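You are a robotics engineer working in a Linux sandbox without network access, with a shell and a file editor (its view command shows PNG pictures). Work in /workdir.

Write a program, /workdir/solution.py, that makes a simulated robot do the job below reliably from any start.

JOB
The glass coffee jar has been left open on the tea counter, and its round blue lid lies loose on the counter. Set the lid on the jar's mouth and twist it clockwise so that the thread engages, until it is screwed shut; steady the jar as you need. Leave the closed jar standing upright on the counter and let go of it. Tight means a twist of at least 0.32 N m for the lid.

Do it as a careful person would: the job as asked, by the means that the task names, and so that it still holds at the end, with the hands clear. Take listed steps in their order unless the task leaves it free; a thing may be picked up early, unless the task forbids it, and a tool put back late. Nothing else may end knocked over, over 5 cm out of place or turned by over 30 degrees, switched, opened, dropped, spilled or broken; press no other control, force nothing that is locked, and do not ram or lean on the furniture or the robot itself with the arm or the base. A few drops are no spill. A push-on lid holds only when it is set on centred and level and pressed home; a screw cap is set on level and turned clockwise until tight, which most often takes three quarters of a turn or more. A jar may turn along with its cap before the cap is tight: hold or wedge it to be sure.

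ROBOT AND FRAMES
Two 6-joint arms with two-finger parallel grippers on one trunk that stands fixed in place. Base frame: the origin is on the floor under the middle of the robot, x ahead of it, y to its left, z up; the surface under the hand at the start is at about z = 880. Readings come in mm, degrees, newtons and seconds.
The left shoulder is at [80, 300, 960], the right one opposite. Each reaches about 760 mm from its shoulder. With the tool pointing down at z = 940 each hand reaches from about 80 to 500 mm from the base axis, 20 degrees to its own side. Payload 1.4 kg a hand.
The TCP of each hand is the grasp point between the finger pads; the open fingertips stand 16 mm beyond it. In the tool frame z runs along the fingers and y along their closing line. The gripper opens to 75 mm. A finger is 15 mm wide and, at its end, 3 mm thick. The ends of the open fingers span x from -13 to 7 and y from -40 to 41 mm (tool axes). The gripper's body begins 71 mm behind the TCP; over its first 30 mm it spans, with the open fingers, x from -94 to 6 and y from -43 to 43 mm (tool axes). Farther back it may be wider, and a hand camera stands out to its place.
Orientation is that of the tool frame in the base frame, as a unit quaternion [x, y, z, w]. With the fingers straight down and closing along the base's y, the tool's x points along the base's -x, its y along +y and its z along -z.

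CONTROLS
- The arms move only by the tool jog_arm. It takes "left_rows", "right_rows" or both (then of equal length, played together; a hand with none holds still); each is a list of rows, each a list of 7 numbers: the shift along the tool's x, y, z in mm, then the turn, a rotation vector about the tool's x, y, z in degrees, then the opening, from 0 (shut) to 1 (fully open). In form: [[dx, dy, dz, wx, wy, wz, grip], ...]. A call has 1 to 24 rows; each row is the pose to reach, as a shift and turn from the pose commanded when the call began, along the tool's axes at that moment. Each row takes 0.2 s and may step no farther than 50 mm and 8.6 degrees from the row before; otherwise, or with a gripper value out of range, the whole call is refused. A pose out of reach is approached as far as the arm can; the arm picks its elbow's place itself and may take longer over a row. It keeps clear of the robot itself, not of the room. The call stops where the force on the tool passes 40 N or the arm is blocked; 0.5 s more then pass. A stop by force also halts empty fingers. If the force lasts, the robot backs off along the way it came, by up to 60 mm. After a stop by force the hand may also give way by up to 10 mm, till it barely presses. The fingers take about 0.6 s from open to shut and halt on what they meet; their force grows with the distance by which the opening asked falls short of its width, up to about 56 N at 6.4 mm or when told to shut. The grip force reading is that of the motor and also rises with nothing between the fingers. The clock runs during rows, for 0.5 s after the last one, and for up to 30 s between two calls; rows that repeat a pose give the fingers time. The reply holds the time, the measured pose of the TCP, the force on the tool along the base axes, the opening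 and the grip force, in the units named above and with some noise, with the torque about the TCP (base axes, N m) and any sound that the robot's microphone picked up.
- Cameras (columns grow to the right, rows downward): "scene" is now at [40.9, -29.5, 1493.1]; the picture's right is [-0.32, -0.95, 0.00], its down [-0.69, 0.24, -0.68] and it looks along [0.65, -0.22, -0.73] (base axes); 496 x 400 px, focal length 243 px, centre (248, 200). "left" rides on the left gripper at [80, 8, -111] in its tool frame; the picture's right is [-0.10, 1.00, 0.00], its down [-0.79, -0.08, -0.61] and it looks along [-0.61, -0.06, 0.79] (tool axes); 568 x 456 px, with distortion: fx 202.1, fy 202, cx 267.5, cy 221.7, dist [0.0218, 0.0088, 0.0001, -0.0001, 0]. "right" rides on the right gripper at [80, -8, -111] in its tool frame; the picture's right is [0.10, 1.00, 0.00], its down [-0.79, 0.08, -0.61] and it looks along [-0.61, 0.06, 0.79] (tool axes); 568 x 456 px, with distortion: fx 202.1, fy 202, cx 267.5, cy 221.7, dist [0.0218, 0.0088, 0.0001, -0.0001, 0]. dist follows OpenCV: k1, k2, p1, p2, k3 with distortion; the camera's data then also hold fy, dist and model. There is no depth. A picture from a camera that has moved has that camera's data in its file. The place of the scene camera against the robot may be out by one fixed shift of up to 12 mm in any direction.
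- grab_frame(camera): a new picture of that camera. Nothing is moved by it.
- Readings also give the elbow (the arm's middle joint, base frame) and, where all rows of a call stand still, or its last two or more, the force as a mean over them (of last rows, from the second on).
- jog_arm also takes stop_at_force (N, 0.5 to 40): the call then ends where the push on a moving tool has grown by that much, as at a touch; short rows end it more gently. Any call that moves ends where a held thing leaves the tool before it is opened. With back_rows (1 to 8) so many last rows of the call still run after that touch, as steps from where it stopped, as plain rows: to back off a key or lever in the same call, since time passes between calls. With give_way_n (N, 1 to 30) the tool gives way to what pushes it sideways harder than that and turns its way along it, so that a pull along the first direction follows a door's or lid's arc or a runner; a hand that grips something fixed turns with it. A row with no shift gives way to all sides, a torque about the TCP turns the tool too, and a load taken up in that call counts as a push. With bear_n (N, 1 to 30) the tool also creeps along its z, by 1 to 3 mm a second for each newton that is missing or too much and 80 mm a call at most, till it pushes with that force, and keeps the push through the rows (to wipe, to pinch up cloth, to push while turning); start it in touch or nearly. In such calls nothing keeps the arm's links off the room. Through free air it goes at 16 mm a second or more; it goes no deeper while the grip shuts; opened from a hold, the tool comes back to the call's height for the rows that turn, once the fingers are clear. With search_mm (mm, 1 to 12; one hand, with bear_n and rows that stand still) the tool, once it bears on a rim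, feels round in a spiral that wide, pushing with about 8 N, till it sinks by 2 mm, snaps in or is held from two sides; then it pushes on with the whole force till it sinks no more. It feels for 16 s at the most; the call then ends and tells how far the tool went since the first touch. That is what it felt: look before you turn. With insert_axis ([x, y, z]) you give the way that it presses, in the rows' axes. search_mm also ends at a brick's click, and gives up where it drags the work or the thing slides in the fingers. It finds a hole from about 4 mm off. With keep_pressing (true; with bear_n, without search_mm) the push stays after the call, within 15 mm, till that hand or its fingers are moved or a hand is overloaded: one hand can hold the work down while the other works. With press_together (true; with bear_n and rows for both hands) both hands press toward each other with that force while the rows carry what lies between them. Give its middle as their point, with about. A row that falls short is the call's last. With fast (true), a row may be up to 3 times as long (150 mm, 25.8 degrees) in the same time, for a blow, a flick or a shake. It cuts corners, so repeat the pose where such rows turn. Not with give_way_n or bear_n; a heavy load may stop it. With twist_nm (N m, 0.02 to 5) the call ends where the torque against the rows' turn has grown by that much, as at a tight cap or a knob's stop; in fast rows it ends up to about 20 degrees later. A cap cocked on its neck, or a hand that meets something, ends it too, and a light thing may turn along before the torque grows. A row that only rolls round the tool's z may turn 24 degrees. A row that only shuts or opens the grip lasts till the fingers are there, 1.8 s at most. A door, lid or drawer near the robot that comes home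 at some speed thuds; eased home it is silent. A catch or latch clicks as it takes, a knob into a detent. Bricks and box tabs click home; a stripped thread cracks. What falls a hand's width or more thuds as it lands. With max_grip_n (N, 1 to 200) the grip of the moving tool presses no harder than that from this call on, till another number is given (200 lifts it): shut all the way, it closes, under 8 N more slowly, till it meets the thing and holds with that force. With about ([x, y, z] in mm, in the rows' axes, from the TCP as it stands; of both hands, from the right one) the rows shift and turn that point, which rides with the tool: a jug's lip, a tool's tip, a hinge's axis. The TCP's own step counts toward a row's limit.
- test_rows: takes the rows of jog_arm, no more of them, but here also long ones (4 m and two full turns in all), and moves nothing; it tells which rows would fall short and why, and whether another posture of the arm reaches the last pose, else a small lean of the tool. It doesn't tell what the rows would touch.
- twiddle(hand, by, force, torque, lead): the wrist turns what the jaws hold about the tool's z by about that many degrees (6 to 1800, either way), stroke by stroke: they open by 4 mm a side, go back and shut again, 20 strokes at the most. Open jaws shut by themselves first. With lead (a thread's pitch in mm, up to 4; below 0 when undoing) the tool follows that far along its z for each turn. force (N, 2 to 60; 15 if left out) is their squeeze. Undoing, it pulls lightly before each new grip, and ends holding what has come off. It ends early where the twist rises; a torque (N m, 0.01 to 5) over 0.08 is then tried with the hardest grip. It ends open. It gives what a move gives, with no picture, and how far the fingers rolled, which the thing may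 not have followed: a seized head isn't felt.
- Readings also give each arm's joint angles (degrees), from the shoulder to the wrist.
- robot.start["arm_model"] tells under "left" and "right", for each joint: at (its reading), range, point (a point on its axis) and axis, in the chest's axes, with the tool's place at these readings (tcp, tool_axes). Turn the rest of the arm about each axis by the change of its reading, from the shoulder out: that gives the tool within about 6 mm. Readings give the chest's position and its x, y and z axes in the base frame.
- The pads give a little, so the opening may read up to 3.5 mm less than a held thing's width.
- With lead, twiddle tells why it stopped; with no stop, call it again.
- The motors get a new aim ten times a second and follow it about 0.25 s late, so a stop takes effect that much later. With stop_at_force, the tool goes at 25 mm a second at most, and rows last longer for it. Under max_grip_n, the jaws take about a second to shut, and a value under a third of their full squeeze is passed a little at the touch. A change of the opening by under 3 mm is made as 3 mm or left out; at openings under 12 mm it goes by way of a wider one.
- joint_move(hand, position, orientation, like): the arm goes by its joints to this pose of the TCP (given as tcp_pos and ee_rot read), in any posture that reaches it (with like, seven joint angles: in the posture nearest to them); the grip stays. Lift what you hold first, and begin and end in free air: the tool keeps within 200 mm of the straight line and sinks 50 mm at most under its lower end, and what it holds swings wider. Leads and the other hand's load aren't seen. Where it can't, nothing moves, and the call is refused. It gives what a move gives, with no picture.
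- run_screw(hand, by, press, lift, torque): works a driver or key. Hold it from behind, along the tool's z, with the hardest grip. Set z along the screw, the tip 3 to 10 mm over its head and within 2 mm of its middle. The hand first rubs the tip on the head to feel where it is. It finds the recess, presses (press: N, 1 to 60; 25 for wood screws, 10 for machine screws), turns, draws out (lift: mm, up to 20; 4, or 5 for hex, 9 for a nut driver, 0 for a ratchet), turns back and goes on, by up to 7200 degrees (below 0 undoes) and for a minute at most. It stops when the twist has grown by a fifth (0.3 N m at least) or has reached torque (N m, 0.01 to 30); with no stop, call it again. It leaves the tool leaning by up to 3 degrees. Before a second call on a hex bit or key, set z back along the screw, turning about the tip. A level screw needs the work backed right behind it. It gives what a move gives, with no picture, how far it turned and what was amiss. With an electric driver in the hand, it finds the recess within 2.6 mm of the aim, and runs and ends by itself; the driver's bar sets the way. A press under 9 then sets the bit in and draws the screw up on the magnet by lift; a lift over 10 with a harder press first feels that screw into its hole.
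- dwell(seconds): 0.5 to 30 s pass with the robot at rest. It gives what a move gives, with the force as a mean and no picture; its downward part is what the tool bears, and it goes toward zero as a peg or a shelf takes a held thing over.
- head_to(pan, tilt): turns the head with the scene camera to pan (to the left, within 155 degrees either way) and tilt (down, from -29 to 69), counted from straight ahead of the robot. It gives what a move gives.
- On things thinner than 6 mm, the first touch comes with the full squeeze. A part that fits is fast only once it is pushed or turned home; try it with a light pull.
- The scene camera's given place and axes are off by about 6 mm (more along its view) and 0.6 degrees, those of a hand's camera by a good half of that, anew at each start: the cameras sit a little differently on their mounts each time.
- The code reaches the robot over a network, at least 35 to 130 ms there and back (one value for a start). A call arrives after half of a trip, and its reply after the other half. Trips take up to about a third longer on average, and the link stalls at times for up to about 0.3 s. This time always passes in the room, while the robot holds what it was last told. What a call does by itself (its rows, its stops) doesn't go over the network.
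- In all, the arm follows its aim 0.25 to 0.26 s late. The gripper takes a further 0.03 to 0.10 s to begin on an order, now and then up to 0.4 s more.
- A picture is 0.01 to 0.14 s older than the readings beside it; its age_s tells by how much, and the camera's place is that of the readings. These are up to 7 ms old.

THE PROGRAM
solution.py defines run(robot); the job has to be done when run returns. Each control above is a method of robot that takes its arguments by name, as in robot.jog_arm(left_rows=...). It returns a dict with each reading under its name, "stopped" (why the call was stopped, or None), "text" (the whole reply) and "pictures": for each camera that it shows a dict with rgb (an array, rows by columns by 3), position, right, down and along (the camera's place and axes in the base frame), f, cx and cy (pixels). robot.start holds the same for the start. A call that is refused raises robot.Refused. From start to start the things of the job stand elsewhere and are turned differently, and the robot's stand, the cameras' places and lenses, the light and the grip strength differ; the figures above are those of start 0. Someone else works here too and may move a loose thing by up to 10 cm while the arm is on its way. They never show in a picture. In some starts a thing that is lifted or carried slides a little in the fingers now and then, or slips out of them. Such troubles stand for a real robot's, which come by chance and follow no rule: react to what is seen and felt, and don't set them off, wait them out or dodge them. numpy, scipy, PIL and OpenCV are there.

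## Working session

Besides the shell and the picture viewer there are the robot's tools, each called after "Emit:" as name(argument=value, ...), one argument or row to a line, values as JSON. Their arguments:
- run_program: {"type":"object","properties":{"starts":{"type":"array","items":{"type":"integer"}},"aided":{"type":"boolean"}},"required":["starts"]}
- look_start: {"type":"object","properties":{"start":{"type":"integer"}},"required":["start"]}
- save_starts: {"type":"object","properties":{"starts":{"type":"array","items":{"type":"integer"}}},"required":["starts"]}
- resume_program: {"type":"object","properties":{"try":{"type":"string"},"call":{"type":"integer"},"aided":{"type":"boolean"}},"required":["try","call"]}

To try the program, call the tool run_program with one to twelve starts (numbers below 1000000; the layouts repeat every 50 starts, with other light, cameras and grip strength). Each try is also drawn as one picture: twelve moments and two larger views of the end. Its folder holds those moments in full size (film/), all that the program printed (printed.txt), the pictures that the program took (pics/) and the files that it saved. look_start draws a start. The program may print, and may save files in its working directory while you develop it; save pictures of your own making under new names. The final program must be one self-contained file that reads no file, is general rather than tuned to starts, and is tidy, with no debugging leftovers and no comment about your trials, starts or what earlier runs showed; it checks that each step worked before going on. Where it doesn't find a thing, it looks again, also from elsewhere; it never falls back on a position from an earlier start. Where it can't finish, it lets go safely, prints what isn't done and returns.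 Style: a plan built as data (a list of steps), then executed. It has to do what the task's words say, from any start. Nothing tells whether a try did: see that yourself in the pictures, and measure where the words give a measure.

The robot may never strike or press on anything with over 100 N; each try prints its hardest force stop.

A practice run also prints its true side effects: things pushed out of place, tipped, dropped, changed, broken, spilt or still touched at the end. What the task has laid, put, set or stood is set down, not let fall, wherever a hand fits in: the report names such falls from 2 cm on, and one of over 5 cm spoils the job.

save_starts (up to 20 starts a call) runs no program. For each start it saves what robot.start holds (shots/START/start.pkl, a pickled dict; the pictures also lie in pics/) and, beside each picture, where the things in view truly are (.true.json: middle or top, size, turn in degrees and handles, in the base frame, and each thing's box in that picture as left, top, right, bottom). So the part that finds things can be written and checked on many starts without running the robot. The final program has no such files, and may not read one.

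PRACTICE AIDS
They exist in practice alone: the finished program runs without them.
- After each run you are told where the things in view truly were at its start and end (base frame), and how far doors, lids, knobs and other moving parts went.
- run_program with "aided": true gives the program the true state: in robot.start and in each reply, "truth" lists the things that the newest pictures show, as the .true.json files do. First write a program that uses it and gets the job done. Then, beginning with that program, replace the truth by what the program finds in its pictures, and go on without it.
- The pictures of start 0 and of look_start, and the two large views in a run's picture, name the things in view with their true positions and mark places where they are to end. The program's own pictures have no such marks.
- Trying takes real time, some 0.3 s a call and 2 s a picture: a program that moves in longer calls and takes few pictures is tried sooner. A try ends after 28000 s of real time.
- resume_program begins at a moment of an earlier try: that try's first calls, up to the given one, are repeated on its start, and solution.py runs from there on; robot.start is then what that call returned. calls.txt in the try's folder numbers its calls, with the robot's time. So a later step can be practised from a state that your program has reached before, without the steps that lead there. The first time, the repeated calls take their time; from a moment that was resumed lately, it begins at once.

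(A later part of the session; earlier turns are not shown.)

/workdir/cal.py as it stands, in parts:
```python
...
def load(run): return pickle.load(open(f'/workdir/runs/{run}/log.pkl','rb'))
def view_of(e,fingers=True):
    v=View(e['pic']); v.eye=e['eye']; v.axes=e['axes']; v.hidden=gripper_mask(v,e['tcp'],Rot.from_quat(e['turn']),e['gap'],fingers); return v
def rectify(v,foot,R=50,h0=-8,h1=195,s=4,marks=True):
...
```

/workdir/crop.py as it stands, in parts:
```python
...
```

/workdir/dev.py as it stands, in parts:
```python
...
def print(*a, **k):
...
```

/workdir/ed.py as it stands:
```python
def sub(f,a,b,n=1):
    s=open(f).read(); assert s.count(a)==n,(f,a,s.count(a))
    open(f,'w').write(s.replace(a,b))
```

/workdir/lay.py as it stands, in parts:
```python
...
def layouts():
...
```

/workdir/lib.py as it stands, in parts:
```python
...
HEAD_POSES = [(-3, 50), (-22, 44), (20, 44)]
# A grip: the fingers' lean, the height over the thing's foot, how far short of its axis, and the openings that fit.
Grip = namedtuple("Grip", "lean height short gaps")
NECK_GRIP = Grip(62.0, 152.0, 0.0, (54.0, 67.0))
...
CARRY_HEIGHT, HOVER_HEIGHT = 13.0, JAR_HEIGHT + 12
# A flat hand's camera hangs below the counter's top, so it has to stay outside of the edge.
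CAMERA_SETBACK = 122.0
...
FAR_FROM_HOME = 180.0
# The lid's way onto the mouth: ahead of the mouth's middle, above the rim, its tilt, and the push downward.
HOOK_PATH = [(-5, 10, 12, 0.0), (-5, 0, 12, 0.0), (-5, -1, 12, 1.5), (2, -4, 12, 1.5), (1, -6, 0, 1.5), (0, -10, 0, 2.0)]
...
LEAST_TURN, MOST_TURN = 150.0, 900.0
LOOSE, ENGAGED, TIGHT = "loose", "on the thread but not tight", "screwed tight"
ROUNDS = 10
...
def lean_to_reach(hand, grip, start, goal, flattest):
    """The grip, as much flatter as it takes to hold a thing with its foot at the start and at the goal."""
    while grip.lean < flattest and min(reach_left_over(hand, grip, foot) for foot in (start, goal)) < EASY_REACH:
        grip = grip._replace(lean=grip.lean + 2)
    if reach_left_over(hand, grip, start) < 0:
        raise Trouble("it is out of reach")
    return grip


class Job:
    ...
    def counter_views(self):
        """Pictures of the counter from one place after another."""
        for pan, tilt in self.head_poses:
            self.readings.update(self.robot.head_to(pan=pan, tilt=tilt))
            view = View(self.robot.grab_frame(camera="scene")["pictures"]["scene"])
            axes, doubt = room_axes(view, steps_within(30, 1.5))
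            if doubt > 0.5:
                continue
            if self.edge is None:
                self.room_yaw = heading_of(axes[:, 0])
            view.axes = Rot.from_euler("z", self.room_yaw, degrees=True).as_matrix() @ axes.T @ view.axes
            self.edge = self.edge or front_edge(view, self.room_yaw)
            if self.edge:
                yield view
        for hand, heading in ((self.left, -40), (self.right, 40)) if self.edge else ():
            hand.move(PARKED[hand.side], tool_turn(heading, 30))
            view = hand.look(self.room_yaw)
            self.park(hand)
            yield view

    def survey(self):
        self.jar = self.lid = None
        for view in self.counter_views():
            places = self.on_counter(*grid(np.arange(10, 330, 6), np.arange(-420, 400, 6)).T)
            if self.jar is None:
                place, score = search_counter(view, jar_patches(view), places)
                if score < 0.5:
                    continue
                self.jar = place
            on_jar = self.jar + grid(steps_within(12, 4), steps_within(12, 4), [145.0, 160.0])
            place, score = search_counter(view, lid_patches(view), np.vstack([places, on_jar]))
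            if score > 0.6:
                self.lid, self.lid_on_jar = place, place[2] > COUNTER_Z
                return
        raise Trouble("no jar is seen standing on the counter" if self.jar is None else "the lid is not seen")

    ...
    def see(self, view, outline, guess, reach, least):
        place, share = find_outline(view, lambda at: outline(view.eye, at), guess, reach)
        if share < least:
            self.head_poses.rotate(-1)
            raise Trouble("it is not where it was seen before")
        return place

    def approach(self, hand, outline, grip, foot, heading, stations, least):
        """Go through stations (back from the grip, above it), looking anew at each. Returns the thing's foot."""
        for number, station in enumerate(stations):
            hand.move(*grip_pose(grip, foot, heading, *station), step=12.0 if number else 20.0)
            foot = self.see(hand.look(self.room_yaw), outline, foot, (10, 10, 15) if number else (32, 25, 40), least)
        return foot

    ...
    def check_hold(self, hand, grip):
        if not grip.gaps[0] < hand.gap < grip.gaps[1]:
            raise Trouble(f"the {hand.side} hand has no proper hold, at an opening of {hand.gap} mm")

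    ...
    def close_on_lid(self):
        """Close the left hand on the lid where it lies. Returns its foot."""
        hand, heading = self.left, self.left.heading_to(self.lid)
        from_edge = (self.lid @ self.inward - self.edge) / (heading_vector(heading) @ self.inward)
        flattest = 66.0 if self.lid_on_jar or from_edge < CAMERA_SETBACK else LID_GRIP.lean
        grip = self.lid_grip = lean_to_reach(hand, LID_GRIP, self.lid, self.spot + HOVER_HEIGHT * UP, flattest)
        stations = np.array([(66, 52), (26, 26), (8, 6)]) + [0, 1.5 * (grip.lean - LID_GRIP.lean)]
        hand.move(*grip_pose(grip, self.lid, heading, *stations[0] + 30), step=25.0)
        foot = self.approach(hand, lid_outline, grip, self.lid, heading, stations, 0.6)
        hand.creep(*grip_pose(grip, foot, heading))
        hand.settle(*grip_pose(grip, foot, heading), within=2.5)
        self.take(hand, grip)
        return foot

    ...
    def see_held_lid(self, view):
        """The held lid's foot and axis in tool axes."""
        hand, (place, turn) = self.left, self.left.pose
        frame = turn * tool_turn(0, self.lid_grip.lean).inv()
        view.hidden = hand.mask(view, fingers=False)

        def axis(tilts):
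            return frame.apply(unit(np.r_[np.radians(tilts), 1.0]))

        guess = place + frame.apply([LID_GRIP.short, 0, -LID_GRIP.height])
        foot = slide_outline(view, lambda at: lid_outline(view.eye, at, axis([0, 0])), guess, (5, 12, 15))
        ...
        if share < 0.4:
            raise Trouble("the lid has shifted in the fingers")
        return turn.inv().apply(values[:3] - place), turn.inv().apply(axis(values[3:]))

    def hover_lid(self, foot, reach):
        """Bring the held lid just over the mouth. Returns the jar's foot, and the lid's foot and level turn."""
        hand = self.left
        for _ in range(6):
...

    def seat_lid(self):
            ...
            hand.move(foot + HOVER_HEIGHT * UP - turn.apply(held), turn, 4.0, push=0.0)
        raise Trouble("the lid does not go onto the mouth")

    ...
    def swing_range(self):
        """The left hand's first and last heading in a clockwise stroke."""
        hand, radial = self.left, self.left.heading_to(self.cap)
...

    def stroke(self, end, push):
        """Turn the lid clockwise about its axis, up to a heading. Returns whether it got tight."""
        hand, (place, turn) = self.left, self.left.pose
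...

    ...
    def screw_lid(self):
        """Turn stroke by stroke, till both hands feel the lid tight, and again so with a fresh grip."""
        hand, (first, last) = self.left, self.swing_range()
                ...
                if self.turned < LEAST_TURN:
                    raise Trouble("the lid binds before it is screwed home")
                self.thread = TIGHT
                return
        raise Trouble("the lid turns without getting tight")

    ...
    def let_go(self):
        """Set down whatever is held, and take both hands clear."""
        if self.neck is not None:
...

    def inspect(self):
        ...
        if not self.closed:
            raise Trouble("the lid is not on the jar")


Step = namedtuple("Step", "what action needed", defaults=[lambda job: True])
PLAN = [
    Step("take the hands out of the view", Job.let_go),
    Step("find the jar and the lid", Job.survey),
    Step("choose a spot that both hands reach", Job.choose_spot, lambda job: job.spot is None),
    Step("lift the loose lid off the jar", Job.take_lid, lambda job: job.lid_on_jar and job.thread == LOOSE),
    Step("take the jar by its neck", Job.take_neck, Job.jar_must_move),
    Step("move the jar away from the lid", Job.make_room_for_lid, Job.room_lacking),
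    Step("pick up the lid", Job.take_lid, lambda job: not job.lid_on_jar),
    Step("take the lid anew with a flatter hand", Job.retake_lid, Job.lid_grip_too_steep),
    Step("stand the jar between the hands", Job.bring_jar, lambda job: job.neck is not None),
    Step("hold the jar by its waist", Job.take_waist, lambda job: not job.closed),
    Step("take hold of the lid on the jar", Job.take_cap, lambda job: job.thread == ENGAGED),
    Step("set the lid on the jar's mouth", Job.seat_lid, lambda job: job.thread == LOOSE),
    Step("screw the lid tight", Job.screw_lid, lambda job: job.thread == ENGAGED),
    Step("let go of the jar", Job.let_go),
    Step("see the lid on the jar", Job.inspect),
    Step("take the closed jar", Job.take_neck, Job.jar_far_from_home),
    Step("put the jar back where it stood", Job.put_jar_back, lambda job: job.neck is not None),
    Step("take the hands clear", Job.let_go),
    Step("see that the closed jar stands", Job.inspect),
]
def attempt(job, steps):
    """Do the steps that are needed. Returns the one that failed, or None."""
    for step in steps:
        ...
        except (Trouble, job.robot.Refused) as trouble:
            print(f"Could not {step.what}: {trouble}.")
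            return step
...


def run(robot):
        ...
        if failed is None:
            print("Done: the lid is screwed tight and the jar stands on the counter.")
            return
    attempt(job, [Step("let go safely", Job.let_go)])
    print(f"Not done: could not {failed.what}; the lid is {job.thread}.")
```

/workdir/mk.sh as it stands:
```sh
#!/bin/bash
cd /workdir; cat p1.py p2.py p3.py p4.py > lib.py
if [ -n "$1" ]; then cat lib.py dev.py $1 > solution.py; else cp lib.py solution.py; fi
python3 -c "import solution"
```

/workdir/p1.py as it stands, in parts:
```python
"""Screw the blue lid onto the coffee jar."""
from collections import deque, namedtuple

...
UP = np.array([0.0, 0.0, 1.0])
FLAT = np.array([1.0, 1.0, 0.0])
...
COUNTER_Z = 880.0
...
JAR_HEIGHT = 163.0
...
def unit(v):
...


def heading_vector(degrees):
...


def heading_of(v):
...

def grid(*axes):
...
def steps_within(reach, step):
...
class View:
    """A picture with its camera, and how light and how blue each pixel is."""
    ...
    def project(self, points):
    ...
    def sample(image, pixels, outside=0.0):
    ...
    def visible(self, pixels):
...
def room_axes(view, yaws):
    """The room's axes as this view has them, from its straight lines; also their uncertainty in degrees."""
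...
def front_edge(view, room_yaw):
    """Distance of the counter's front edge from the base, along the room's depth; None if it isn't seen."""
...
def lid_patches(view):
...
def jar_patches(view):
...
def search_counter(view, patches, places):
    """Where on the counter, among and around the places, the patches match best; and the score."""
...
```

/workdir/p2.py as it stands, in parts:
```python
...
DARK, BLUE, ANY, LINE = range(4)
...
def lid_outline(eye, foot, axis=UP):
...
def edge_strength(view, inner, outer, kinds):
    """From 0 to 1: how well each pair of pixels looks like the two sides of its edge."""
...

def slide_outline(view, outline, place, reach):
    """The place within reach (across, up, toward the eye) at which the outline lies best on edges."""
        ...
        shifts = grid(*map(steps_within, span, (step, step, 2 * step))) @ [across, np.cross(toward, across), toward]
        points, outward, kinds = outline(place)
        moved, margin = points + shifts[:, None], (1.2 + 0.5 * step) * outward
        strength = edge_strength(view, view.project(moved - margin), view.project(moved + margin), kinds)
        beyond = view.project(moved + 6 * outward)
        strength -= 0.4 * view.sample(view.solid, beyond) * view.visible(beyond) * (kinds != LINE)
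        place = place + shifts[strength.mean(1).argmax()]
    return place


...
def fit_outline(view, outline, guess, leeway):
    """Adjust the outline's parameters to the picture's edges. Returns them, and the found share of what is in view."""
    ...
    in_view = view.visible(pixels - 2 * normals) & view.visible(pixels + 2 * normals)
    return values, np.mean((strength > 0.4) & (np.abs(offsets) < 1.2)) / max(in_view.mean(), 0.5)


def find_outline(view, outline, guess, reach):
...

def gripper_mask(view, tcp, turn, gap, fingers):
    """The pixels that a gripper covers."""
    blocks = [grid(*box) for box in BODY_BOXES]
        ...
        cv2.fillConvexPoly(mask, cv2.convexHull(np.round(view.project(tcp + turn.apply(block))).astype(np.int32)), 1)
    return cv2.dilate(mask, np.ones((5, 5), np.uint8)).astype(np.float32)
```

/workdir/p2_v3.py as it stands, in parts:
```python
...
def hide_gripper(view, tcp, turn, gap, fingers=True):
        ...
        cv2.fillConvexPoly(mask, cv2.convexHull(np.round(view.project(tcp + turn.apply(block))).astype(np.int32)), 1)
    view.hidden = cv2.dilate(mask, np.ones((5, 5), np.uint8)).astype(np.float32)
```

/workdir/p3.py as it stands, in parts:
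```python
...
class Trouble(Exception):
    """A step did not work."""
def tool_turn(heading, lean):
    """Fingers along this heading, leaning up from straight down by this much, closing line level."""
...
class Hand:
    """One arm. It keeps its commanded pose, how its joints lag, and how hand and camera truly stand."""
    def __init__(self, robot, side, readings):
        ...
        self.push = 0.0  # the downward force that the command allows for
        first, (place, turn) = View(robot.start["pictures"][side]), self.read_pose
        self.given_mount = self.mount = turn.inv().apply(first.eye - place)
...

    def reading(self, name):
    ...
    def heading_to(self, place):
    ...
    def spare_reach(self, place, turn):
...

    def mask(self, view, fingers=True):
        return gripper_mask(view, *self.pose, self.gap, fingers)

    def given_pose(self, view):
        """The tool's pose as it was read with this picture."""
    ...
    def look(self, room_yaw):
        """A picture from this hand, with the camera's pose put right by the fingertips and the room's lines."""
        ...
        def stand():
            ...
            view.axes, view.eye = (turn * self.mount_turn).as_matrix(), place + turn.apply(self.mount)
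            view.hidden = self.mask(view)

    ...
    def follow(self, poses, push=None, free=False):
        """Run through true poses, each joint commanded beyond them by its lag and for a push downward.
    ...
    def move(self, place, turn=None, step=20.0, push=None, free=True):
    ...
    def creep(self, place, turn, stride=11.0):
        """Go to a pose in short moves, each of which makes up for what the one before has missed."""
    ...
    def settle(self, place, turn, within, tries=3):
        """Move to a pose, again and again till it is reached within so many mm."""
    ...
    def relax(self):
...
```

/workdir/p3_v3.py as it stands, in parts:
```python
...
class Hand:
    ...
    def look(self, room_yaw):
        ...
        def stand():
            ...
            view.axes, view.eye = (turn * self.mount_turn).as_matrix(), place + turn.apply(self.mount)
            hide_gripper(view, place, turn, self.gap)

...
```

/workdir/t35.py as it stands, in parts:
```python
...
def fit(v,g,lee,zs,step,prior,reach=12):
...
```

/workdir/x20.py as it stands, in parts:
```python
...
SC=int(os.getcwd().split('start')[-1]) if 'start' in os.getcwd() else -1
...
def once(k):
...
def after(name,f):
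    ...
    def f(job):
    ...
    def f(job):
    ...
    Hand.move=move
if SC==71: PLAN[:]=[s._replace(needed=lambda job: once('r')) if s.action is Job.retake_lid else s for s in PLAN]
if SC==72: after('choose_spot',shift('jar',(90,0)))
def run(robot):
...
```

```bash
cd /workdir && grep -B9 -A14 "Could not lift" runs/028_start66/trace.txt | sed 's/Mz.* g / g /' | cut -c1-170; echo; grep -A16 "STEP take_lid" runs/028_start62/trace.txt | sed 's/Mz.* g / g /' | cut -c1-170
```

```text
   mv 70 l 2 F p0.0 [ 487.2  121.8 1094.8] h-22 err [-1.2 -0.8 -0.7] 0.3  g 75.0 75.0 jar [541, 102, 961] y-146 t0 lid [541, 102, 1036] y4 t0
   fit 12 left 50 [ 543.6   97.5 1022.9] q 1.00 off [-3.5 -0.6  1. ] jar [541, 102, 961] y-146 t0 lid [541, 102, 1036] y4 t0
   mv 72 l 4 F p0.0 [ 515.7  108.2 1073.6] h-22 err [ 0.2 -0.5  6.2] 0.7  g 75.0 75.0 jar [541, 102, 961] y-146 t0 lid [541, 102, 1036] y4 t0
   fit 13 left 50 [ 543.5   98.4 1023.3] q 1.00 off [-3.5 -0.6  1.1] jar [541, 102, 961] y-146 t0 lid [541, 102, 1036] y4 t0
   mv 74 l 3 F p0.0 [ 531.4  104.2 1043.1] h-22 err [-1.4  0.9 -4.7] 0.4  g 75.0 75.0 jar [541, 102, 961] y-146 t0 lid [541, 102, 1036] y4 t0
   fit 14 left 50 [ 546.6   98.3 1023.4] q 1.09 off [-3.5 -0.8  1.1] jar [541, 102, 961] y-146 t0 lid [541, 102, 1036] y4 t0
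   mv 76 l 2 F p0.0 [ 535.3  102.9 1038.2] h-22 err [-2.   0.6 -3.8] 0.5  g 75.0 75.0 jar [541, 102, 961] y-146 t0 lid [541, 102, 1036] y4 t0
   mv 77 l 2 F p0.0 [ 543.    99.3 1043.3] h-22 err [ 0.3 -0.4  1.4] 0.1  g 75.0 75.0 jar [541, 102, 961] y-146 t0 lid [541, 102, 1036] y4 t0
   mv 80 l 3 c p0.0 [ 537.1  101.8 1047.6] h-22 err [ 0.2 -0.2  1.7] 0.2  g 63.4 75.0 jar [529, 106, 963] y-146 t3 lid [534, 104, 1041] y4 t5
Could not lift the loose lid off the jar: the left hand does not get to where it was sent.
STEP let_go
   mv 81 l 4 c p0.0 [ 538.9  101.9 1082.3] h-22 err [ 1.6  0.7 -0.5] 0.2  g 63.4 75.0 jar [527, 107, 961] y-146 t0 lid [535, 104, 1076] y4 t4
   mv 82 l 10 F p0.0 [ 540.   296.8 1079.5] h-2 err [-0.7 -0.3 -3.4] 0.7  g 63.4 75.0 jar [527, 107, 961] y-146 t0 lid [536, 298, 1073] y24 t1
   mv 83 l 12 F p0.0 [569.2 285.  911.4] h-2 err [ 0.6 -1.   1.6] 0.1  g 63.4 75.0 jar [527, 107, 961] y-146 t0 lid [566, 288, 905] y24 t0
   mv 84 l 5 c p1.0 [569.6 284.8 899.6] h-2 err [ 0.5 -0.2  1.1] 0.2  g 63.4 75.0 jar [527, 107, 961] y-146 t0 lid [566, 287, 893] y24 t0
   mv 85 l 3 c p0.0 [570.  284.4 900. ] h-2 err [ 0.4 -0.4  0.5] 0.3  g 63.4 75.0 jar [527, 107, 961] y-146 t0 lid [567, 287, 893] y24 t0
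   mv 86 r 1 F p0.0 [ 328.5 -330.2 1063.7] h-0 err [-1.5 -0.2  3.7] 0.6  g 63.4 75.0 jar [527, 107, 961] y-146 t0 lid [567, 287, 893] y24 t0
   mv 88 l 7 F p0.0 [512.3 284.4 941.4] h-2 err [ 2.4 -0.9  1.4] 0.4  g 75.0 75.0 jar [527, 107, 961] y-146 t0 lid [567, 287, 893] y25 t0
   mv 89 l 9 F p0.0 [ 331.   330.4 1061.4] h1 err [1.  0.4 1.4] 0.8  g 75.0 75.0 jar [527, 107, 961] y-146 t0 lid [567, 287, 893] y25 t0
  done call 89 t 134.3 gaps 75.0 75.0 jar [527, 107, 961] y-146 t0 lid [567, 287, 893] y25 t0
STEP survey
   search [540.6 101.  880. ] 0.77
   search [586.6 287.8 880. ] 0.80
  done call 91 t 135.5 gaps 75.0 75.0 jar [527, 107, 961] y-146 t0 lid [567, 287, 893] y25 t0

STEP take_lid
   mv 22 l 13 F p0.0 [538.9 107.1 979. ] h-22 err [ 0.2  3.2 -1.5] 0.2  g 75.1 58.6 jar [567, -83, 962] y-75 t1 lid [581, 135, 893] y3 t0
   mv 23 l 3 F p0.0 [564.1  93.2 950.9] h-22 err [-1.3 -0.1  0.4] 0.1  g 75.1 58.6 jar [567, -83, 962] y-75 t1 lid [581, 135, 893] y3 t0
   fit 4 left 50 [585.2 132.3 880.5] q 0.78 off [1.6 0.2 3. ] jar [567, -83, 962] y-75 t1 lid [581, 135, 893] y3 t0
   mv 25 l 5 F p0.0 [558.5 143.8 921. ] h-22 err [ 1.   0.4 -4. ] 0.5  g 75.1 58.6 jar [567, -83, 962] y-75 t1 lid [581, 135, 893] y3 t0
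   fit 5 left 50 [585.7 135.  880.2] q 1.00 off [1.8 0.4 2.7] jar [567, -83, 962] y-75 t1 lid [581, 135, 893] y3 t0
   mv 27 l 2 F p0.0 [577.5 138.4 909.2] h-22 err [3.1 0.  4.5] 0.8  g 75.1 58.6 jar [567, -83, 962] y-75 t1 lid [581, 135, 893] y3 t0
   fit 6 left 50 [585.7 135.2 879.7] q 1.05 off [1.8 0.3 2.7] jar [567, -83, 962] y-75 t1 lid [581, 135, 893] y3 t0
   mv 29 l 2 F p0.0 [576.6 137.7 900.9] h-23 err [-2.8 -1.2 -2.9] 0.6  g 75.1 58.6 jar [567, -83, 962] y-75 t1 lid [581, 135, 893] y3 t0
   mv 30 l 2 F p0.0 [582.4 136.8 898.7] h-22 err [0.3 0.2 0.6] 0.3  g 75.1 58.6 jar [567, -83, 962] y-75 t1 lid [581, 135, 893] y3 t0
   mv 32 l 3 F p0.0 [583.2 136.6 911. ] h-22 err [ 0.8  0.3 -0.7] 0.1  g 63.8 58.6 jar [567, -83, 962] y-75 t1 lid [582, 136, 904] y3 t0
   mv 33 l 8 F p0.0 [551.5 241.9 911.2] h-7 err [-0.6  0.1 -0. ] 0.3  g 63.5 58.6 jar [567, -83, 962] y-75 t1 lid [551, 240, 905] y19 t2
  done call 33 t 47.0 gaps 63.5 58.6 jar [567, -83, 962] y-75 t1 lid [551, 240, 905] y19 t2
STEP bring_jar
   mv 34 r 6 F p-4.5 [ 567.3  -83.5 1044.7] h23 err [-1.1 -0.1 -3.4] 0.8  g 63.5 58.6 jar [566, -84, 970] y-76 t1 lid [550, 240, 906] y19 t2
   mv 35 r 15 F p-4.5 [ 542.    57.9 1050.5] h36 err [-0.6 -0.9  2.4] 0.3  g 63.5 58.6 jar [542, 56, 974] y-62 t1 lid [550, 240, 906] y19 t2
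   mv 36 r 7 c p-4.5 [ 542.7   58.7 1041.6] h36 err [1.  0.2 6.5] 0.5  g 63.5 58.6 jar [544, 58, 965] y-62 t1 lid [550, 240, 906] y19 t2
```

```bash
cd /workdir && python3 - <<'E'
from ed import sub
sub('p2.py','''def slide_outline(view, outline, place, reach):''','''def match_shifted(view, points, outward, kinds, shifts, step):
    """For each shift: how well the outline lies on edges that have nothing solid beyond them."""
    moved, margin = points + shifts[:, None], (1.2 + 0.5 * step) * outward
    strength = edge_strength(view, view.project(moved - margin), view.project(moved + margin), kinds)
    beyond = view.project(moved + 6 * outward)
    return (strength - 0.4 * view.sample(view.solid, beyond) * view.visible(beyond) * (kinds != LINE)).mean(1)


def slide_outline(view, outline, place, reach):''')
sub('p2.py','''        points, outward, kinds = outline(place)
        moved, margin = points + shifts[:, None], (1.2 + 0.5 * step) * outward
        strength = edge_strength(view, view.project(moved - margin), view.project(moved + margin), kinds)
        beyond = view.project(moved + 6 * outward)
        strength -= 0.4 * view.sample(view.solid, beyond) * view.visible(beyond) * (kinds != LINE)
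        place = place + shifts[strength.mean(1).argmax()]
''','''        place = place + shifts[match_shifted(view, *outline(place), shifts, step).argmax()]
''')
sub('p2.py','np.mean((strength > 0.4) & (np.abs(offsets) < 1.2)) / max','np.mean(in_view & (strength > 0.4) & (np.abs(offsets) < 1.2)) / max')
sub('p2.py','''def gripper_mask(view, tcp, turn, gap, fingers):
    """The pixels that a gripper covers."""''','''def refine_outline(view, outline, guess, leeway):
    """Like find_outline, for a thing whose place is known to within about the leeway, along the base axes."""
    shifts = grid(*(steps_within(2.4 * each, 1.0) for each in leeway))
    scores = match_shifted(view, *outline(guess), shifts, 1.0) - 0.01 * ((shifts / leeway) ** 2).sum(1)
    return fit_outline(view, outline, guess + shifts[scores.argmax()], np.array([2.0, 2.0, 1.0]))


def hide_gripper(view, tcp, turn, gap, fingers=True):
    """Mark the pixels that the camera's own gripper covers."""''')
sub('p2.py','    return cv2.dilate(','    view.hidden = cv2.dilate(')
sub('p3.py','''    def mask(self, view, fingers=True):
        return gripper_mask(view, *self.pose, self.gap, fingers)

''','')
sub('p3.py','view.hidden = self.mask(view)','hide_gripper(view, place, turn, self.gap)')
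sub('cal.py',"v.hidden=gripper_mask(v,e['tcp'],Rot.from_quat(e['turn']),e['gap'],fingers); return v","hide_gripper(v,e['tcp'],Rot.from_quat(e['turn']),e['gap'],fingers); return v")
E
cat > p4.py <<'E'


# ---------------------------------------------------------------- the job

PARKED = {"left": np.array([330.0, 330.0, 1060.0]), "right": np.array([330.0, -330.0, 1060.0])}
HEAD_POSES = [(-3, 50), (-22, 44), (20, 44)]
# A grip: the fingers' lean, the height over the thing's foot, how far short of its axis, and the openings that fit.
Grip = namedtuple("Grip", "lean height short gaps")
NECK_GRIP = Grip(62.0, 152.0, 0.0, (54.0, 67.0))
WAIST_GRIP = Grip(90.0, 60.0, 7.0, (69.5, 74.7))
LID_GRIP = Grip(52.0, 18.5, 4.0, (61.0, 67.0))
WAIST_HEADING = 25.0
AMPLE_REACH, EASY_REACH, TIGHT_REACH = 56.0, 35.0, 22.0  # what an arm has left to its full stretch
JAR_WEIGHT = 4.5
CARRY_HEIGHT, HOVER_HEIGHT, THREAD_HEIGHT = 13.0, JAR_HEIGHT + 12, JAR_HEIGHT - 8
# A flat hand's camera hangs below the counter's top, so it has to stay outside of the edge.
CAMERA_SETBACK = 122.0
# The jar is closed at a spot where the right camera clears the edge and the left hand can swing round the lid.
SPOT_FROM_EDGE = 58.0
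ROOM_FOR_LID = 140.0
FAR_FROM_HOME = 180.0
# The lid's way onto the mouth: ahead of the mouth's middle, above the rim, its tilt, and the push downward.
HOOK_PATH = [(-5, 10, 12, 0.0), (-5, 0, 12, 0.0), (-5, -1, 12, 1.5), (2, -4, 12, 1.5), (1, -6, 0, 1.5),
             (0, -10, 0, 2.0)]
HOOK_TRIES = (0, 0, 2, -2, 4, -4)  # how far to the left of the mouth's middle
TIGHT_TWIST = 0.45  # N m: the 0.32 that is asked for, and an allowance for the friction of the joints
LEAST_TURN, MOST_TURN = 150.0, 900.0
LOOSE, ENGAGED, TIGHT = "loose", "on the thread but not tight", "screwed tight"
ROUNDS = 10


def grip_pose(grip, foot, heading, back=0.0, above=0.0):
    place = foot + (grip.height + above) * UP - (grip.short + back) * heading_vector(heading)
    return place, tool_turn(heading, grip.lean)


def reach_left_over(hand, grip, foot):
    return hand.spare_reach(*grip_pose(grip, foot, hand.heading_to(foot)))


def lean_to_reach(hand, grip, start, goal, flattest):
    """The grip, as much flatter as it takes to hold a thing with its foot at the start and at the goal."""
    while grip.lean < flattest and min(reach_left_over(hand, grip, foot) for foot in (start, goal)) < EASY_REACH:
        grip = grip._replace(lean=grip.lean + 2)
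    if reach_left_over(hand, grip, start) < 0:
        raise Trouble("it is out of reach")
    return grip


def check_hold(hand, grip):
    if not grip.gaps[0] < hand.gap < grip.gaps[1]:
        raise Trouble(f"the {hand.side} hand has no proper hold, at an opening of {hand.gap} mm")


def take(hand, grip):
    hand.grip(0.0)
    check_hold(hand, grip)


class Job:
    """What is known of the counter, the jar and the lid, and the steps that the plan is made of."""

    def __init__(self, robot):
        self.robot, self.readings = robot, dict(robot.start)
        self.left, self.right = (Hand(robot, side, self.readings) for side in ("left", "right"))
        self.head_poses = deque(HEAD_POSES)
        self.room_yaw = self.edge = None
        self.jar = self.lid = None  # their feet, as the head sees them
        self.home = self.spot = None  # where the jar stood at first, and where it is closed
        self.lid_on_jar, self.lid_lifted, self.thread, self.turned = False, False, LOOSE, 0.0
        self.neck_grip, self.lid_grip = NECK_GRIP, LID_GRIP
        self.neck = self.waist = None  # the jar's foot, while the right hand is round its neck or its waist
        self.cap = None  # the lid's foot, while the left hand is round it on the thread

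    @property
    def closed(self):
        return self.thread == TIGHT

    # ---- finding things

    @property
    def inward(self):
        return heading_vector(self.room_yaw)

    @property
    def leftward(self):
        return heading_vector(self.room_yaw + 90)

    def on_counter(self, depth, sideways):
        return (np.multiply.outer(self.edge + depth, self.inward) + np.multiply.outer(sideways, self.leftward)
                + COUNTER_Z * UP)

    def counter_views(self):
        """Pictures of the counter from one place after another."""
        for pan, tilt in self.head_poses:
            self.readings.update(self.robot.head_to(pan=pan, tilt=tilt))
            view = View(self.robot.grab_frame(camera="scene")["pictures"]["scene"])
            axes, doubt = room_axes(view, steps_within(30, 1.5))
            if doubt > 0.5:
                continue
            if self.edge is None:
                self.room_yaw = heading_of(axes[:, 0])
            view.axes = Rot.from_euler("z", self.room_yaw, degrees=True).as_matrix() @ axes.T @ view.axes
            self.edge = self.edge or front_edge(view, self.room_yaw)
            if self.edge:
                yield view
        for hand, heading in ((self.left, -40), (self.right, 40)) if self.edge else ():
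            hand.move(PARKED[hand.side], tool_turn(heading, 30))
            view = hand.look(self.room_yaw)
            self.park(hand)
            yield view

    def survey(self):
        self.jar = self.lid = None
        for view in self.counter_views():
            places = self.on_counter(*grid(np.arange(10, 330, 6), np.arange(-420, 400, 6)).T)
            if self.jar is None:
                place, score = search_counter(view, jar_patches(view), places)
                if score < 0.5:
                    continue
                self.jar = place
            on_jar = self.jar + grid(steps_within(12, 4), steps_within(12, 4), [145.0, 160.0])
            place, score = search_counter(view, lid_patches(view), np.vstack([places, on_jar]))
            if score > 0.6:
                self.lid, self.lid_on_jar = place, place[2] > COUNTER_Z
                if not self.lid_on_jar:
                    self.thread = LOOSE
                return
        raise Trouble("no jar is seen standing on the counter" if self.jar is None else "the lid is not seen")

    def choose_spot(self):
        for hand in (self.left, self.right):
            hand.look(self.room_yaw)
        spots = self.on_counter(SPOT_FROM_EDGE, np.arange(-20.0, 115.0))
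        spare = np.array([reach_left_over(self.left, LID_GRIP, spot + HOVER_HEIGHT * UP) for spot in spots])
        self.home, self.spot = self.jar, spots[np.abs(spare - AMPLE_REACH).argmin()]

    def approach(self, hand, outline, grip, foot, heading, stations, least):
        """Go through stations (back from the grip, above it), looking anew at each. Returns the thing's foot."""
        for number, station in enumerate(stations):
            hand.move(*grip_pose(grip, foot, heading, *station), step=12.0 if number else 20.0)
            view = hand.look(self.room_yaw)
            foot, share = find_outline(view, partial(outline, view.eye), foot, (10, 10, 15) if number else (32, 25, 40))
            if share < least:
                self.head_poses.rotate(-1)
                raise Trouble("it is not where it was seen before")
        return foot

    # ---- the jar

    def room_lacking(self):
        return 0.0 if self.lid_on_jar else max(ROOM_FOR_LID - (self.lid - self.jar) @ self.leftward, 0.0)

    def jar_must_move(self):
        return not self.lid_on_jar and (self.room_lacking() or np.linalg.norm(self.spot - self.jar) > 15)

    def jar_far_from_home(self):
        return np.linalg.norm(self.home - self.jar) > FAR_FROM_HOME

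    def take_neck(self):
        hand, heading = self.right, self.right.heading_to(self.jar)
        self.neck_grip = lean_to_reach(hand, NECK_GRIP, self.jar + 25 * UP, self.spot + 25 * UP, 86.0)
        outline = closed_jar_outline if self.closed else jar_outline
        self.neck = self.approach(hand, outline, self.neck_grip, self.jar, heading, [(130, 0), (60, 0)], 0.3)
        hand.creep(*grip_pose(self.neck_grip, self.neck, heading), stride=22.0)
        take(hand, self.neck_grip)

    def carry_jar(self, goal):
        hand, start, end = self.right, self.neck, self.neck + goal - self.jar
        for foot, step in ((start, 2.5), (end, 10.0)):
            pose = grip_pose(self.neck_grip, foot, hand.heading_to(foot), above=CARRY_HEIGHT)
            hand.move(*pose, step, push=-JAR_WEIGHT)
            hand.settle(*pose, within=5.0)
        self.jar, self.neck = goal, end
        check_hold(hand, self.neck_grip)
        self.set_jar_down()

    def set_jar_down(self):
        hand = self.right
        hand.move(hand.place * FLAT + (self.neck[2] + NECK_GRIP.height) * UP, step=2.5, free=False)
        hand.relax()

    def make_room_for_lid(self):
        self.carry_jar(self.jar - (self.room_lacking() + 15) * self.leftward)

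    def bring_jar(self):
        self.carry_jar(self.spot)
        self.leave_neck()

    def put_jar_back(self):
        self.carry_jar(self.on_counter(SPOT_FROM_EDGE + 10, self.home @ self.leftward))
        self.leave_neck()

    def leave_neck(self):
        hand, top, self.neck = self.right, self.neck[2] + JAR_HEIGHT, None
        if hand.gap < 20:
            hand.move(hand.place * FLAT + max(hand.place[2], top + 45) * UP, step=8.0, push=0.0, free=False)
        hand.grip(1.0)
        hand.move(hand.place - 100 * hand.ahead, step=12.0)

    def take_waist(self):
        hand, heading = self.right, self.room_yaw + WAIST_HEADING
        foot = self.approach(hand, jar_outline, WAIST_GRIP, self.jar, heading, [(110, 90), (70, 65)], 0.3)
        hand.move(*grip_pose(WAIST_GRIP, foot, heading, back=60), step=10.0)
        self.waist = foot
        hand.creep(*grip_pose(WAIST_GRIP, foot, heading, back=40))
        hand.creep(*grip_pose(WAIST_GRIP, foot, heading))
        take(hand, WAIST_GRIP)

    def leave_waist(self):
        hand, self.waist = self.right, None
        hand.grip(1.0)
        hand.move(hand.place - 70 * hand.ahead, step=6.0)

    # ---- the lid

    @property
    def lid_rest(self):
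        """A free place on the counter beside the spot."""
        return self.on_counter(85, self.spot @ self.leftward + 190)

    def close_on_lid(self):
        """Close the left hand on the lid where it lies. Returns its foot."""
        hand, heading = self.left, self.left.heading_to(self.lid)
        from_edge = (self.lid @ self.inward - self.edge) / (heading_vector(heading) @ self.inward)
        flattest = 66.0 if self.lid_on_jar or from_edge < CAMERA_SETBACK else LID_GRIP.lean
        grip = self.lid_grip = lean_to_reach(hand, LID_GRIP, self.lid, self.spot + HOVER_HEIGHT * UP, flattest)
        stations = np.array([(66, 52), (26, 26), (8, 6)]) + [0, 1.5 * (grip.lean - LID_GRIP.lean)]
        hand.move(*grip_pose(grip, self.lid, heading, *stations[0] + 30), step=25.0)
        foot = self.approach(hand, lid_outline, grip, self.lid, heading, stations, 0.6)
        hand.creep(*grip_pose(grip, foot, heading))
        hand.settle(*grip_pose(grip, foot, heading), within=2.5)
        take(hand, grip)
        return foot

    def lift_lid(self, height):
        self.lid_lifted, self.thread, self.turned = True, LOOSE, 0.0
        self.left.move(self.left.place + height * UP, step=5.0)

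    def take_lid(self):
        self.close_on_lid()
        self.lift_lid(CARRY_HEIGHT)
        self.carry_lid_aside()
        check_hold(self.left, LID_GRIP)

    def lid_grip_too_steep(self):
        return (self.lid_lifted and self.lid_grip.lean == LID_GRIP.lean
                and reach_left_over(self.left, self.lid_grip, self.spot + HOVER_HEIGHT * UP) < TIGHT_REACH)

    def retake_lid(self):
        self.lay_lid_down()
        self.left.grip(1.0)
        self.take_lid()

    def carry_lid_aside(self):
        hand = self.left
        place, turn = grip_pose(self.lid_grip, self.lid_rest, hand.heading_to(self.lid_rest), above=CARRY_HEIGHT)
        if hand.place[2] > place[2] + 60:
            hand.move(hand.place * FLAT + (place[2] + JAR_HEIGHT + 10) * UP, step=10.0, push=0.0, free=False)
            hand.move(place + (JAR_HEIGHT + 10) * UP - 30 * hand.ahead, turn)
        hand.move(place, turn, step=15.0)

    def lay_lid_down(self):
        hand = self.left
        self.carry_lid_aside()
        hand.move(hand.place - CARRY_HEIGHT * UP, step=3.0, push=1.0, free=False)
        hand.relax()
        self.lid, self.lid_on_jar, self.lid_lifted = self.lid_rest, False, False

    def take_lid_on_jar(self):
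        """Take a lid that lies on the jar: it stays there if it has sunk onto the thread, else it is lifted."""
        foot = self.close_on_lid()
        if foot[2] < COUNTER_Z + THREAD_HEIGHT:
            self.cap, self.thread = foot, ENGAGED
        else:
            self.lift_lid(20.0)

    def bring_lid(self):
        hand = self.left
        near, turn = grip_pose(self.lid_grip, self.waist, hand.heading_to(self.waist), 45, HOVER_HEIGHT + 13)
        hand.move(near + 110 * self.leftward + 50 * self.inward, turn)
        hand.move(near, turn)
        check_hold(hand, LID_GRIP)

    def see_held_lid(self, view):
        """The held lid's foot and axis in tool axes."""
        hand, (place, turn) = self.left, self.left.pose
        frame = turn * tool_turn(0, self.lid_grip.lean).inv()
        hide_gripper(view, place, turn, hand.gap, fingers=False)

        def axis(tilts):
            return frame.apply(unit(np.r_[np.radians(tilts), 1.0]))

        guess = place + frame.apply([LID_GRIP.short, 0, -LID_GRIP.height])
        foot = slide_outline(view, lambda at: lid_outline(view.eye, at, axis([0, 0])), guess, (5, 12, 15))
        values, share = fit_outline(view, lambda v: lid_outline(view.eye, v[:3], axis(v[3:])),
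                                    np.r_[foot, 0, 0], np.array([10, 10, 10, 3.0, 1.5]))
        hide_gripper(view, place, turn, hand.gap)
        if share < 0.4:
            raise Trouble("the lid has shifted in the fingers")
        return turn.inv().apply(values[:3] - place), turn.inv().apply(axis(values[3:]))

    def hover_lid(self, foot):
        """Bring the held lid just over the mouth. Returns the jar's foot, and the lid's foot and level turn."""
        hand = self.left
        for _ in range(6):
            view = hand.look(self.room_yaw)
            held, axis = self.see_held_lid(view)
            expected = foot * FLAT + COUNTER_Z * UP
            foot, share = refine_outline(view, partial(jar_outline, view.eye), expected, (5.0, 5.0, 1.5))
            if share < 0.18:
                raise Trouble("the jar's mouth is not seen")
            turn = tool_turn(hand.heading_to(foot), self.lid_grip.lean)
            turn = Rot.from_rotvec(np.cross(turn.apply(axis), UP)) * turn
            miss = foot + HOVER_HEIGHT * UP - hand.place - hand.turn.apply(held)
            if abs(miss @ np.cross(UP, hand.ahead)) < 0.9 and np.linalg.norm(miss) < 5:
                break
            hand.settle(foot + HOVER_HEIGHT * UP - turn.apply(held), turn, within=0.7, tries=1)
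        return foot, held, turn

    def seat_lid(self):
        """Hook the tilted lid's near edge over the rim, then level it, till it sinks onto the thread."""
        hand, foot = self.left, self.waist
        for aside in HOOK_TRIES:
            foot, held, turn = self.hover_lid(foot)
            ahead = heading_vector(hand.angles[0])
            rim = foot + JAR_HEIGHT * UP + aside * np.cross(UP, ahead)
            for forward, height, tilt, push in HOOK_PATH:
                tilted = Rot.from_rotvec(tilt * np.cross(ahead, UP), degrees=True) * turn
                hand.move(rim + forward * ahead + height * UP - tilted.apply(held), tilted, 2.5, push, free=height > 5)
            check_hold(hand, LID_GRIP)
            lid = hand.place + hand.turn.apply(held)
            if lid[2] < foot[2] + THREAD_HEIGHT:
                self.cap, self.lid_lifted, self.lid_on_jar, self.thread = lid, False, True, ENGAGED
                return
            hand.move(foot + HOVER_HEIGHT * UP - turn.apply(held), turn, 4.0, push=0.0)
        raise Trouble("the lid does not go onto the mouth")

    def swing_range(self):
        """The left hand's first and last heading in a clockwise stroke."""
        hand, radial = self.left, self.left.heading_to(self.cap)
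        headings = np.arange(min(radial + 35, self.room_yaw + WAIST_HEADING - 23), radial - 35, -1.0)
        spare = np.array([hand.spare_reach(*grip_pose(self.lid_grip, self.cap, heading)) for heading in headings])
        return headings[(spare > TIGHT_REACH) | (np.abs(headings - radial) < 12)][[0, -1]]

    def stroke(self, end, push):
        """Turn the lid clockwise about its axis, up to a heading. Returns whether it got tight."""
        hand, (place, turn) = self.left, self.left.pose
        whole, turned, step = heading_of(hand.ahead) - end, 0.0, 4.0
        while turned < whole - 1:
            angles = np.linspace(turned, min(turned + step, whole), 2 + int(step / 4))[1:]
            spins = [Rot.from_euler("z", -angle, degrees=True) for angle in (*angles, angles[-1])]
            hand.follow([(self.cap + spin.apply(place - self.cap), spin * turn) for spin in spins], push)
            self.turned, turned = self.turned + angles[-1] - turned, angles[-1]
            check_hold(hand, LID_GRIP)
            check_hold(self.right, WAIST_GRIP)
            twist = (hand.reading("moment")[2] - self.right.reading("moment")[2]) / 2
            if twist > TIGHT_TWIST:
                return True
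            step = 3.0 if twist > 0.2 else min(2 * step, 11.0)
        return False

    def regrip(self, heading):
        hand = self.left
        hand.relax()
        hand.grip(1.0)
        start = heading_of(hand.ahead)
        headings = np.linspace(start, heading, 2 + int(abs(heading - start) / 5))
        hand.follow([grip_pose(self.lid_grip, self.cap, h) for h in (*headings, heading)], free=True)
        take(hand, LID_GRIP)

    def screw_lid(self):
        """Turn stroke by stroke, till both hands feel the lid tight, and again so with a fresh grip."""
        hand, (first, last) = self.left, self.swing_range()
        height, limit = hand.place[2], self.turned + MOST_TURN
        tight = self.stroke(last, 1.5)
        self.cap = self.cap + (hand.place[2] - height) * UP
        while self.turned < limit:
            self.regrip((first + last) / 2 if tight else first)
            before, tight = tight, self.stroke(last, 1.0)
            if before and tight:
                if self.turned < LEAST_TURN:
                    raise Trouble("the lid binds before it is screwed home")
                self.thread = TIGHT
                return
        raise Trouble("the lid turns without getting tight")

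    # ---- the end

    def park(self, hand):
        if np.linalg.norm(hand.place - PARKED[hand.side]) > 40:
            hand.move(hand.place - 60 * heading_vector(hand.angles[0] + hand.angles[4]) + 40 * UP, step=12.0, push=0.0)
        hand.move(PARKED[hand.side], tool_turn(0, 45), step=25.0)

    def let_go(self):
        """Set down whatever is held, and take both hands clear."""
        if self.neck is not None:
            if self.right.holding:
                self.set_jar_down()
            self.leave_neck()
        if self.cap is not None:
            self.left.relax()
        elif self.lid_lifted and self.left.holding:
            self.lay_lid_down()
        self.lid_lifted, self.cap = False, None
        if self.waist is not None:
            self.leave_waist()
        for hand in (self.right, self.left):
            if hand.holding:
                hand.grip(1.0)
            self.park(hand)
            if hand.opening < 1:
                hand.grip(1.0)

    def inspect(self):
        self.survey()
        if not self.closed:
            raise Trouble("the lid is not on the jar")


Step = namedtuple("Step", "what action needed", defaults=[lambda job: True])
PLAN = [
    Step("take the hands out of the view", Job.let_go),
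    Step("find the jar and the lid", Job.survey),
    Step("choose a spot that both hands reach", Job.choose_spot, lambda job: job.spot is None),
    Step("take the jar by its neck", Job.take_neck, Job.jar_must_move),
    Step("move the jar away from the lid", Job.make_room_for_lid, Job.room_lacking),
    Step("pick up the lid", Job.take_lid, lambda job: not job.lid_on_jar),
    Step("take the lid anew with a flatter hand", Job.retake_lid, Job.lid_grip_too_steep),
    Step("stand the jar between the hands", Job.bring_jar, lambda job: job.neck is not None),
    Step("hold the jar by its waist", Job.take_waist, lambda job: not job.closed),
    Step("bring the lid to the jar", Job.bring_lid, lambda job: job.lid_lifted),
    Step("take hold of the lid on the jar", Job.take_lid_on_jar, lambda job: job.lid_on_jar and not job.closed),
    Step("set the lid on the jar's mouth", Job.seat_lid, lambda job: job.thread == LOOSE),
    Step("screw the lid tight", Job.screw_lid, lambda job: job.thread == ENGAGED),
    Step("let go of the jar", Job.let_go),
    Step("see the lid on the jar", Job.inspect),
    Step("take the closed jar", Job.take_neck, Job.jar_far_from_home),
    Step("put the jar back where it stood", Job.put_jar_back, lambda job: job.neck is not None),
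    Step("take the hands clear", Job.let_go),
    Step("see that the closed jar stands", Job.inspect),
]


def attempt(job, steps):
    """Do the steps that are needed. Returns the one that failed, or None."""
    for step in steps:
        try:
            if step.needed(job):
                step.action(job)
        except (Trouble, job.robot.Refused) as trouble:
            print(f"Could not {step.what}: {trouble}.")
            return step
    return None


def run(robot):
    job = Job(robot)
    for _ in range(ROUNDS):
        failed = attempt(job, PLAN)
        if failed is None:
            print("Done: the lid is screwed tight and the jar stands on the counter.")
            return
    attempt(job, [Step("let go safely", Job.let_go)])
    print(f"Not done: could not {failed.what}; the lid is {job.thread}.")
E
sed -i 's/^from collections import deque, namedtuple/from collections import deque, namedtuple\nfrom functools import partial/' p1.py; ./mk.sh x3.py
python3 - <<'E'
from cal import *
import glob,re
# head-frame vs right-hand-frame vs truth for the jar at the first take_neck; edge estimate error
from lay import layouts
L=layouts(); R=[]
for d in sorted(glob.glob('runs/02[678]*')):
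    s=int(d.split('start')[1])
    if s in(63,64,72,67,68): continue
    st=pickle.load(open(sorted(glob.glob(d+'/state_take_neck_*'),key=lambda f:int(f[:-4].split('_')[-1]))[0],'rb'))[0]
    l=L[s%50]; T=l['jar']*FLAT+880*UP
    R.append(np.r_[(st['jar']-T)[:2],st['neck']-T,st['edge']-(l['mw'][0]+26)])
R=np.array(R); print('head xy, hand xyz, edge',R.mean(0),R.std(0),R.min(0),R.max(0)); print('jar-edge head',(R[:,0]-R[:,5]).mean(),(R[:,0]-R[:,5]).std(),'hand',(R[:,2]-R[:,5]).mean(),(R[:,2]-R[:,5]).std())
E
```

```text
head xy, hand xyz, edge [ 5.9 -2.5  2.1  1.3  0.6 10.4] [6.3 5.2 2.3 1.3 1.7 5.4] [ -4.5 -17.9  -1.9  -1.1  -2.   -3.1] [18.9  6.4  8.3  4.3  4.8 19.6]
jar-edge head -4.491276123577768 3.7650882818040055 hand -8.33317455085463 6.019875698565188
```

```bash
cd /workdir && python3 - <<'E'
from ed import sub
sub('x20.py',"if SC==71: PLAN","if SC==171: PLAN")
sub('x20.py',"if SC==72:","""def rest(job):
    if once('d'):
        h=job.left; h.move(h.place+6*np.cross(UP,h.ahead)); h.move(h.place-12*UP,step=3.,free=False); h.grip(1.0); raise Trouble('test rest')
if SC==73: after('hover_lid',rest)
if SC==72:""")
E
./mk.sh x20.py
```

```text
(no output)
```

Emit:
run_program(
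  starts=[71,66,73],
  aided=true,
)

```text
start 71: the program ran to its end; ended at 259 s after 173 calls; force stops 0; side effects: none; picture: runs/029_start71/film.png
truly, at the start (base frame, mm): coffee jar middle [573.0, -95.0, 961.0], turned -157.0 degrees; lid middle [648.0, 9.0, 893.0], turned -6.0 degrees; tea counter drawer 1 middle [723.0, -180.0, 710.0], slid to 0.0 (shut 0.0, open 391.0); microwave door middle [434.0, -715.0, 1021.0], turned to 0.0 degrees (shut 0.0, open 100.0)
truly, at the end (base frame, mm): coffee jar middle [612.0, 57.0, 961.0], turned -135.0 degrees; lid middle [612.0, 57.0, 1034.0], turned 97.0 degrees; microwave door middle [434.0, -715.0, 1021.0], turned to 0.0 degrees (shut 0.0, open 100.0)
truly, parts that move: tea counter drawer 1 slides from 0 (shut) to 391 (open) mm: 0 at the start, 0 to 0 on the way, 0 at the end; microwave door turns from 0 (shut) to 100 (open) degrees: 0 at the start, 0 to 0 on the way, 0 at the end; tea counter drawer 2 slides from 0 (shut) to 391 (open) mm: -0 at the start, -0 to -0 on the way, -0 at the end; kettle switch turns from 0 (shut) to 14 (open) degrees: 0 at the start, 0 to 0 on the way, 0 at the end; kettle lid turns from 0 (shut) to 82 (open) degrees: -0 at the start, -0 to -0 on the way, -0 at the end
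Could not stand the jar between the hands: stopped in row 20 (right hand): the held thing left the tool; the commanded pose is now the measured one.
Done: the lid is screwed tight and the jar stands on the counter.

start 66: the program ran to its end; ended at 462 s after 286 calls; force stops 0; side effects: none; picture: runs/029_start66/film.png
truly, at the start (base frame, mm): coffee jar middle [504.0, -66.0, 961.0], turned -161.0 degrees; lid middle [576.0, 55.0, 893.0], turned 0.0 degrees; tea counter drawer 1 middle [673.0, -125.0, 710.0], slid to 0.0 (shut 0.0, open 391.0); kettle switch middle [706.0, 538.0, 918.0], turned to 0.0 degrees (shut 0.0, open 14.0); microwave door middle [449.0, -690.0, 1021.0], turned to 0.0 degrees (shut 0.0, open 100.0)
truly, at the end (base frame, mm): coffee jar middle [543.0, 73.0, 961.0], turned -124.0 degrees; lid middle [546.0, 72.0, 1048.0], turned 30.0 degrees; microwave door middle [449.0, -690.0, 1021.0], turned to 0.0 degrees (shut 0.0, open 100.0)
truly, parts that move: tea counter drawer 1 slides from 0 (shut) to 391 (open) mm: 0 at the start, 0 to 0 on the way, 0 at the end; kettle switch turns from 0 (shut) to 14 (open) degrees: 0 at the start, 0 to 0 on the way, 0 at the end; microwave door turns from 0 (shut) to 100 (open) degrees: 0 at the start, 0 to 0 on the way, 0 at the end; tea counter drawer 2 slides from 0 (shut) to 391 (open) mm: -0 at the start, -0 to -0 on the way, -0 at the end; kettle lid turns from 0 (shut) to 82 (open) degrees: -0 at the start, -0 to -0 on the way, -0 at the end
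Could not set the lid on the jar's mouth: test drop.
Could not take hold of the lid on the jar: it is not where it was seen before.
Could not take hold of the lid on the jar: it is not where it was seen before.
Could not take hold of the lid on the jar: it is not where it was seen before.
Could not take hold of the lid on the jar: it is not where it was seen before.
Could not take hold of the lid on the jar: it is not where it was seen before.
Could not take hold of the lid on the jar: it is not where it was seen before.
Could not take hold of the lid on the jar: it is not where it was seen before.
Could not take hold of the lid on the jar: it is not where it was seen before.
Could not take hold of the lid on the jar: it is not where it was seen before.
Not done: could not take hold of the lid on the jar; the lid is loose.

start 73: the program ran to its end; ended at 1565 s after 1144 calls; force stops 0; side effects: none; picture: runs/029_start73/film.png
truly, at the start (base frame, mm): coffee jar middle [563.0, -51.0, 961.0], turned -59.0 degrees; lid middle [611.0, 150.0, 893.0], turned 3.0 degrees; microwave door middle [511.0, -599.0, 1021.0], turned to 0.0 degrees (shut 0.0, open 100.0)
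truly, at the end (base frame, mm): coffee jar middle [561.0, 97.0, 961.0], turned -51.0 degrees; lid middle [565.0, 305.0, 893.0], turned -78.0 degrees; microwave door middle [511.0, -599.0, 1021.0], turned to 0.0 degrees (shut 0.0, open 100.0)
truly, parts that move: microwave door turns from 0 (shut) to 100 (open) degrees: 0 at the start, 0 to 0 on the way, 0 at the end; tea counter drawer 1 slides from 0 (shut) to 391 (open) mm: 0 at the start, 0 to 0 on the way, 0 at the end; tea counter drawer 2 slides from 0 (shut) to 391 (open) mm: -0 at the start, -0 to -0 on the way, -0 at the end; kettle switch turns from 0 (shut) to 14 (open) degrees: 0 at the start, 0 to 0 on the way, 0 at the end
Could not set the lid on the jar's mouth: test rest.
Could not set the lid on the jar's mouth: the lid does not go onto the mouth.
Could not set the lid on the jar's mouth: the lid does not go onto the mouth.
Could not set the lid on the jar's mouth: the lid does not go onto the mouth.
Could not set the lid on the jar's mouth: the lid does not go onto the mouth.
Could not set the lid on the jar's mouth: the lid does not go onto the mouth.
Could not set the lid on the jar's mouth: the lid does not go onto the mouth.
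Could not set the lid on the jar's mouth: the lid does not go onto the mouth.
Could not set the lid on the jar's mouth: the lid does not go onto the mouth.
Could not set the lid on the jar's mouth: the lid does not go onto the mouth.
Not done: could not set the lid on the jar's mouth; the lid is loose.
```

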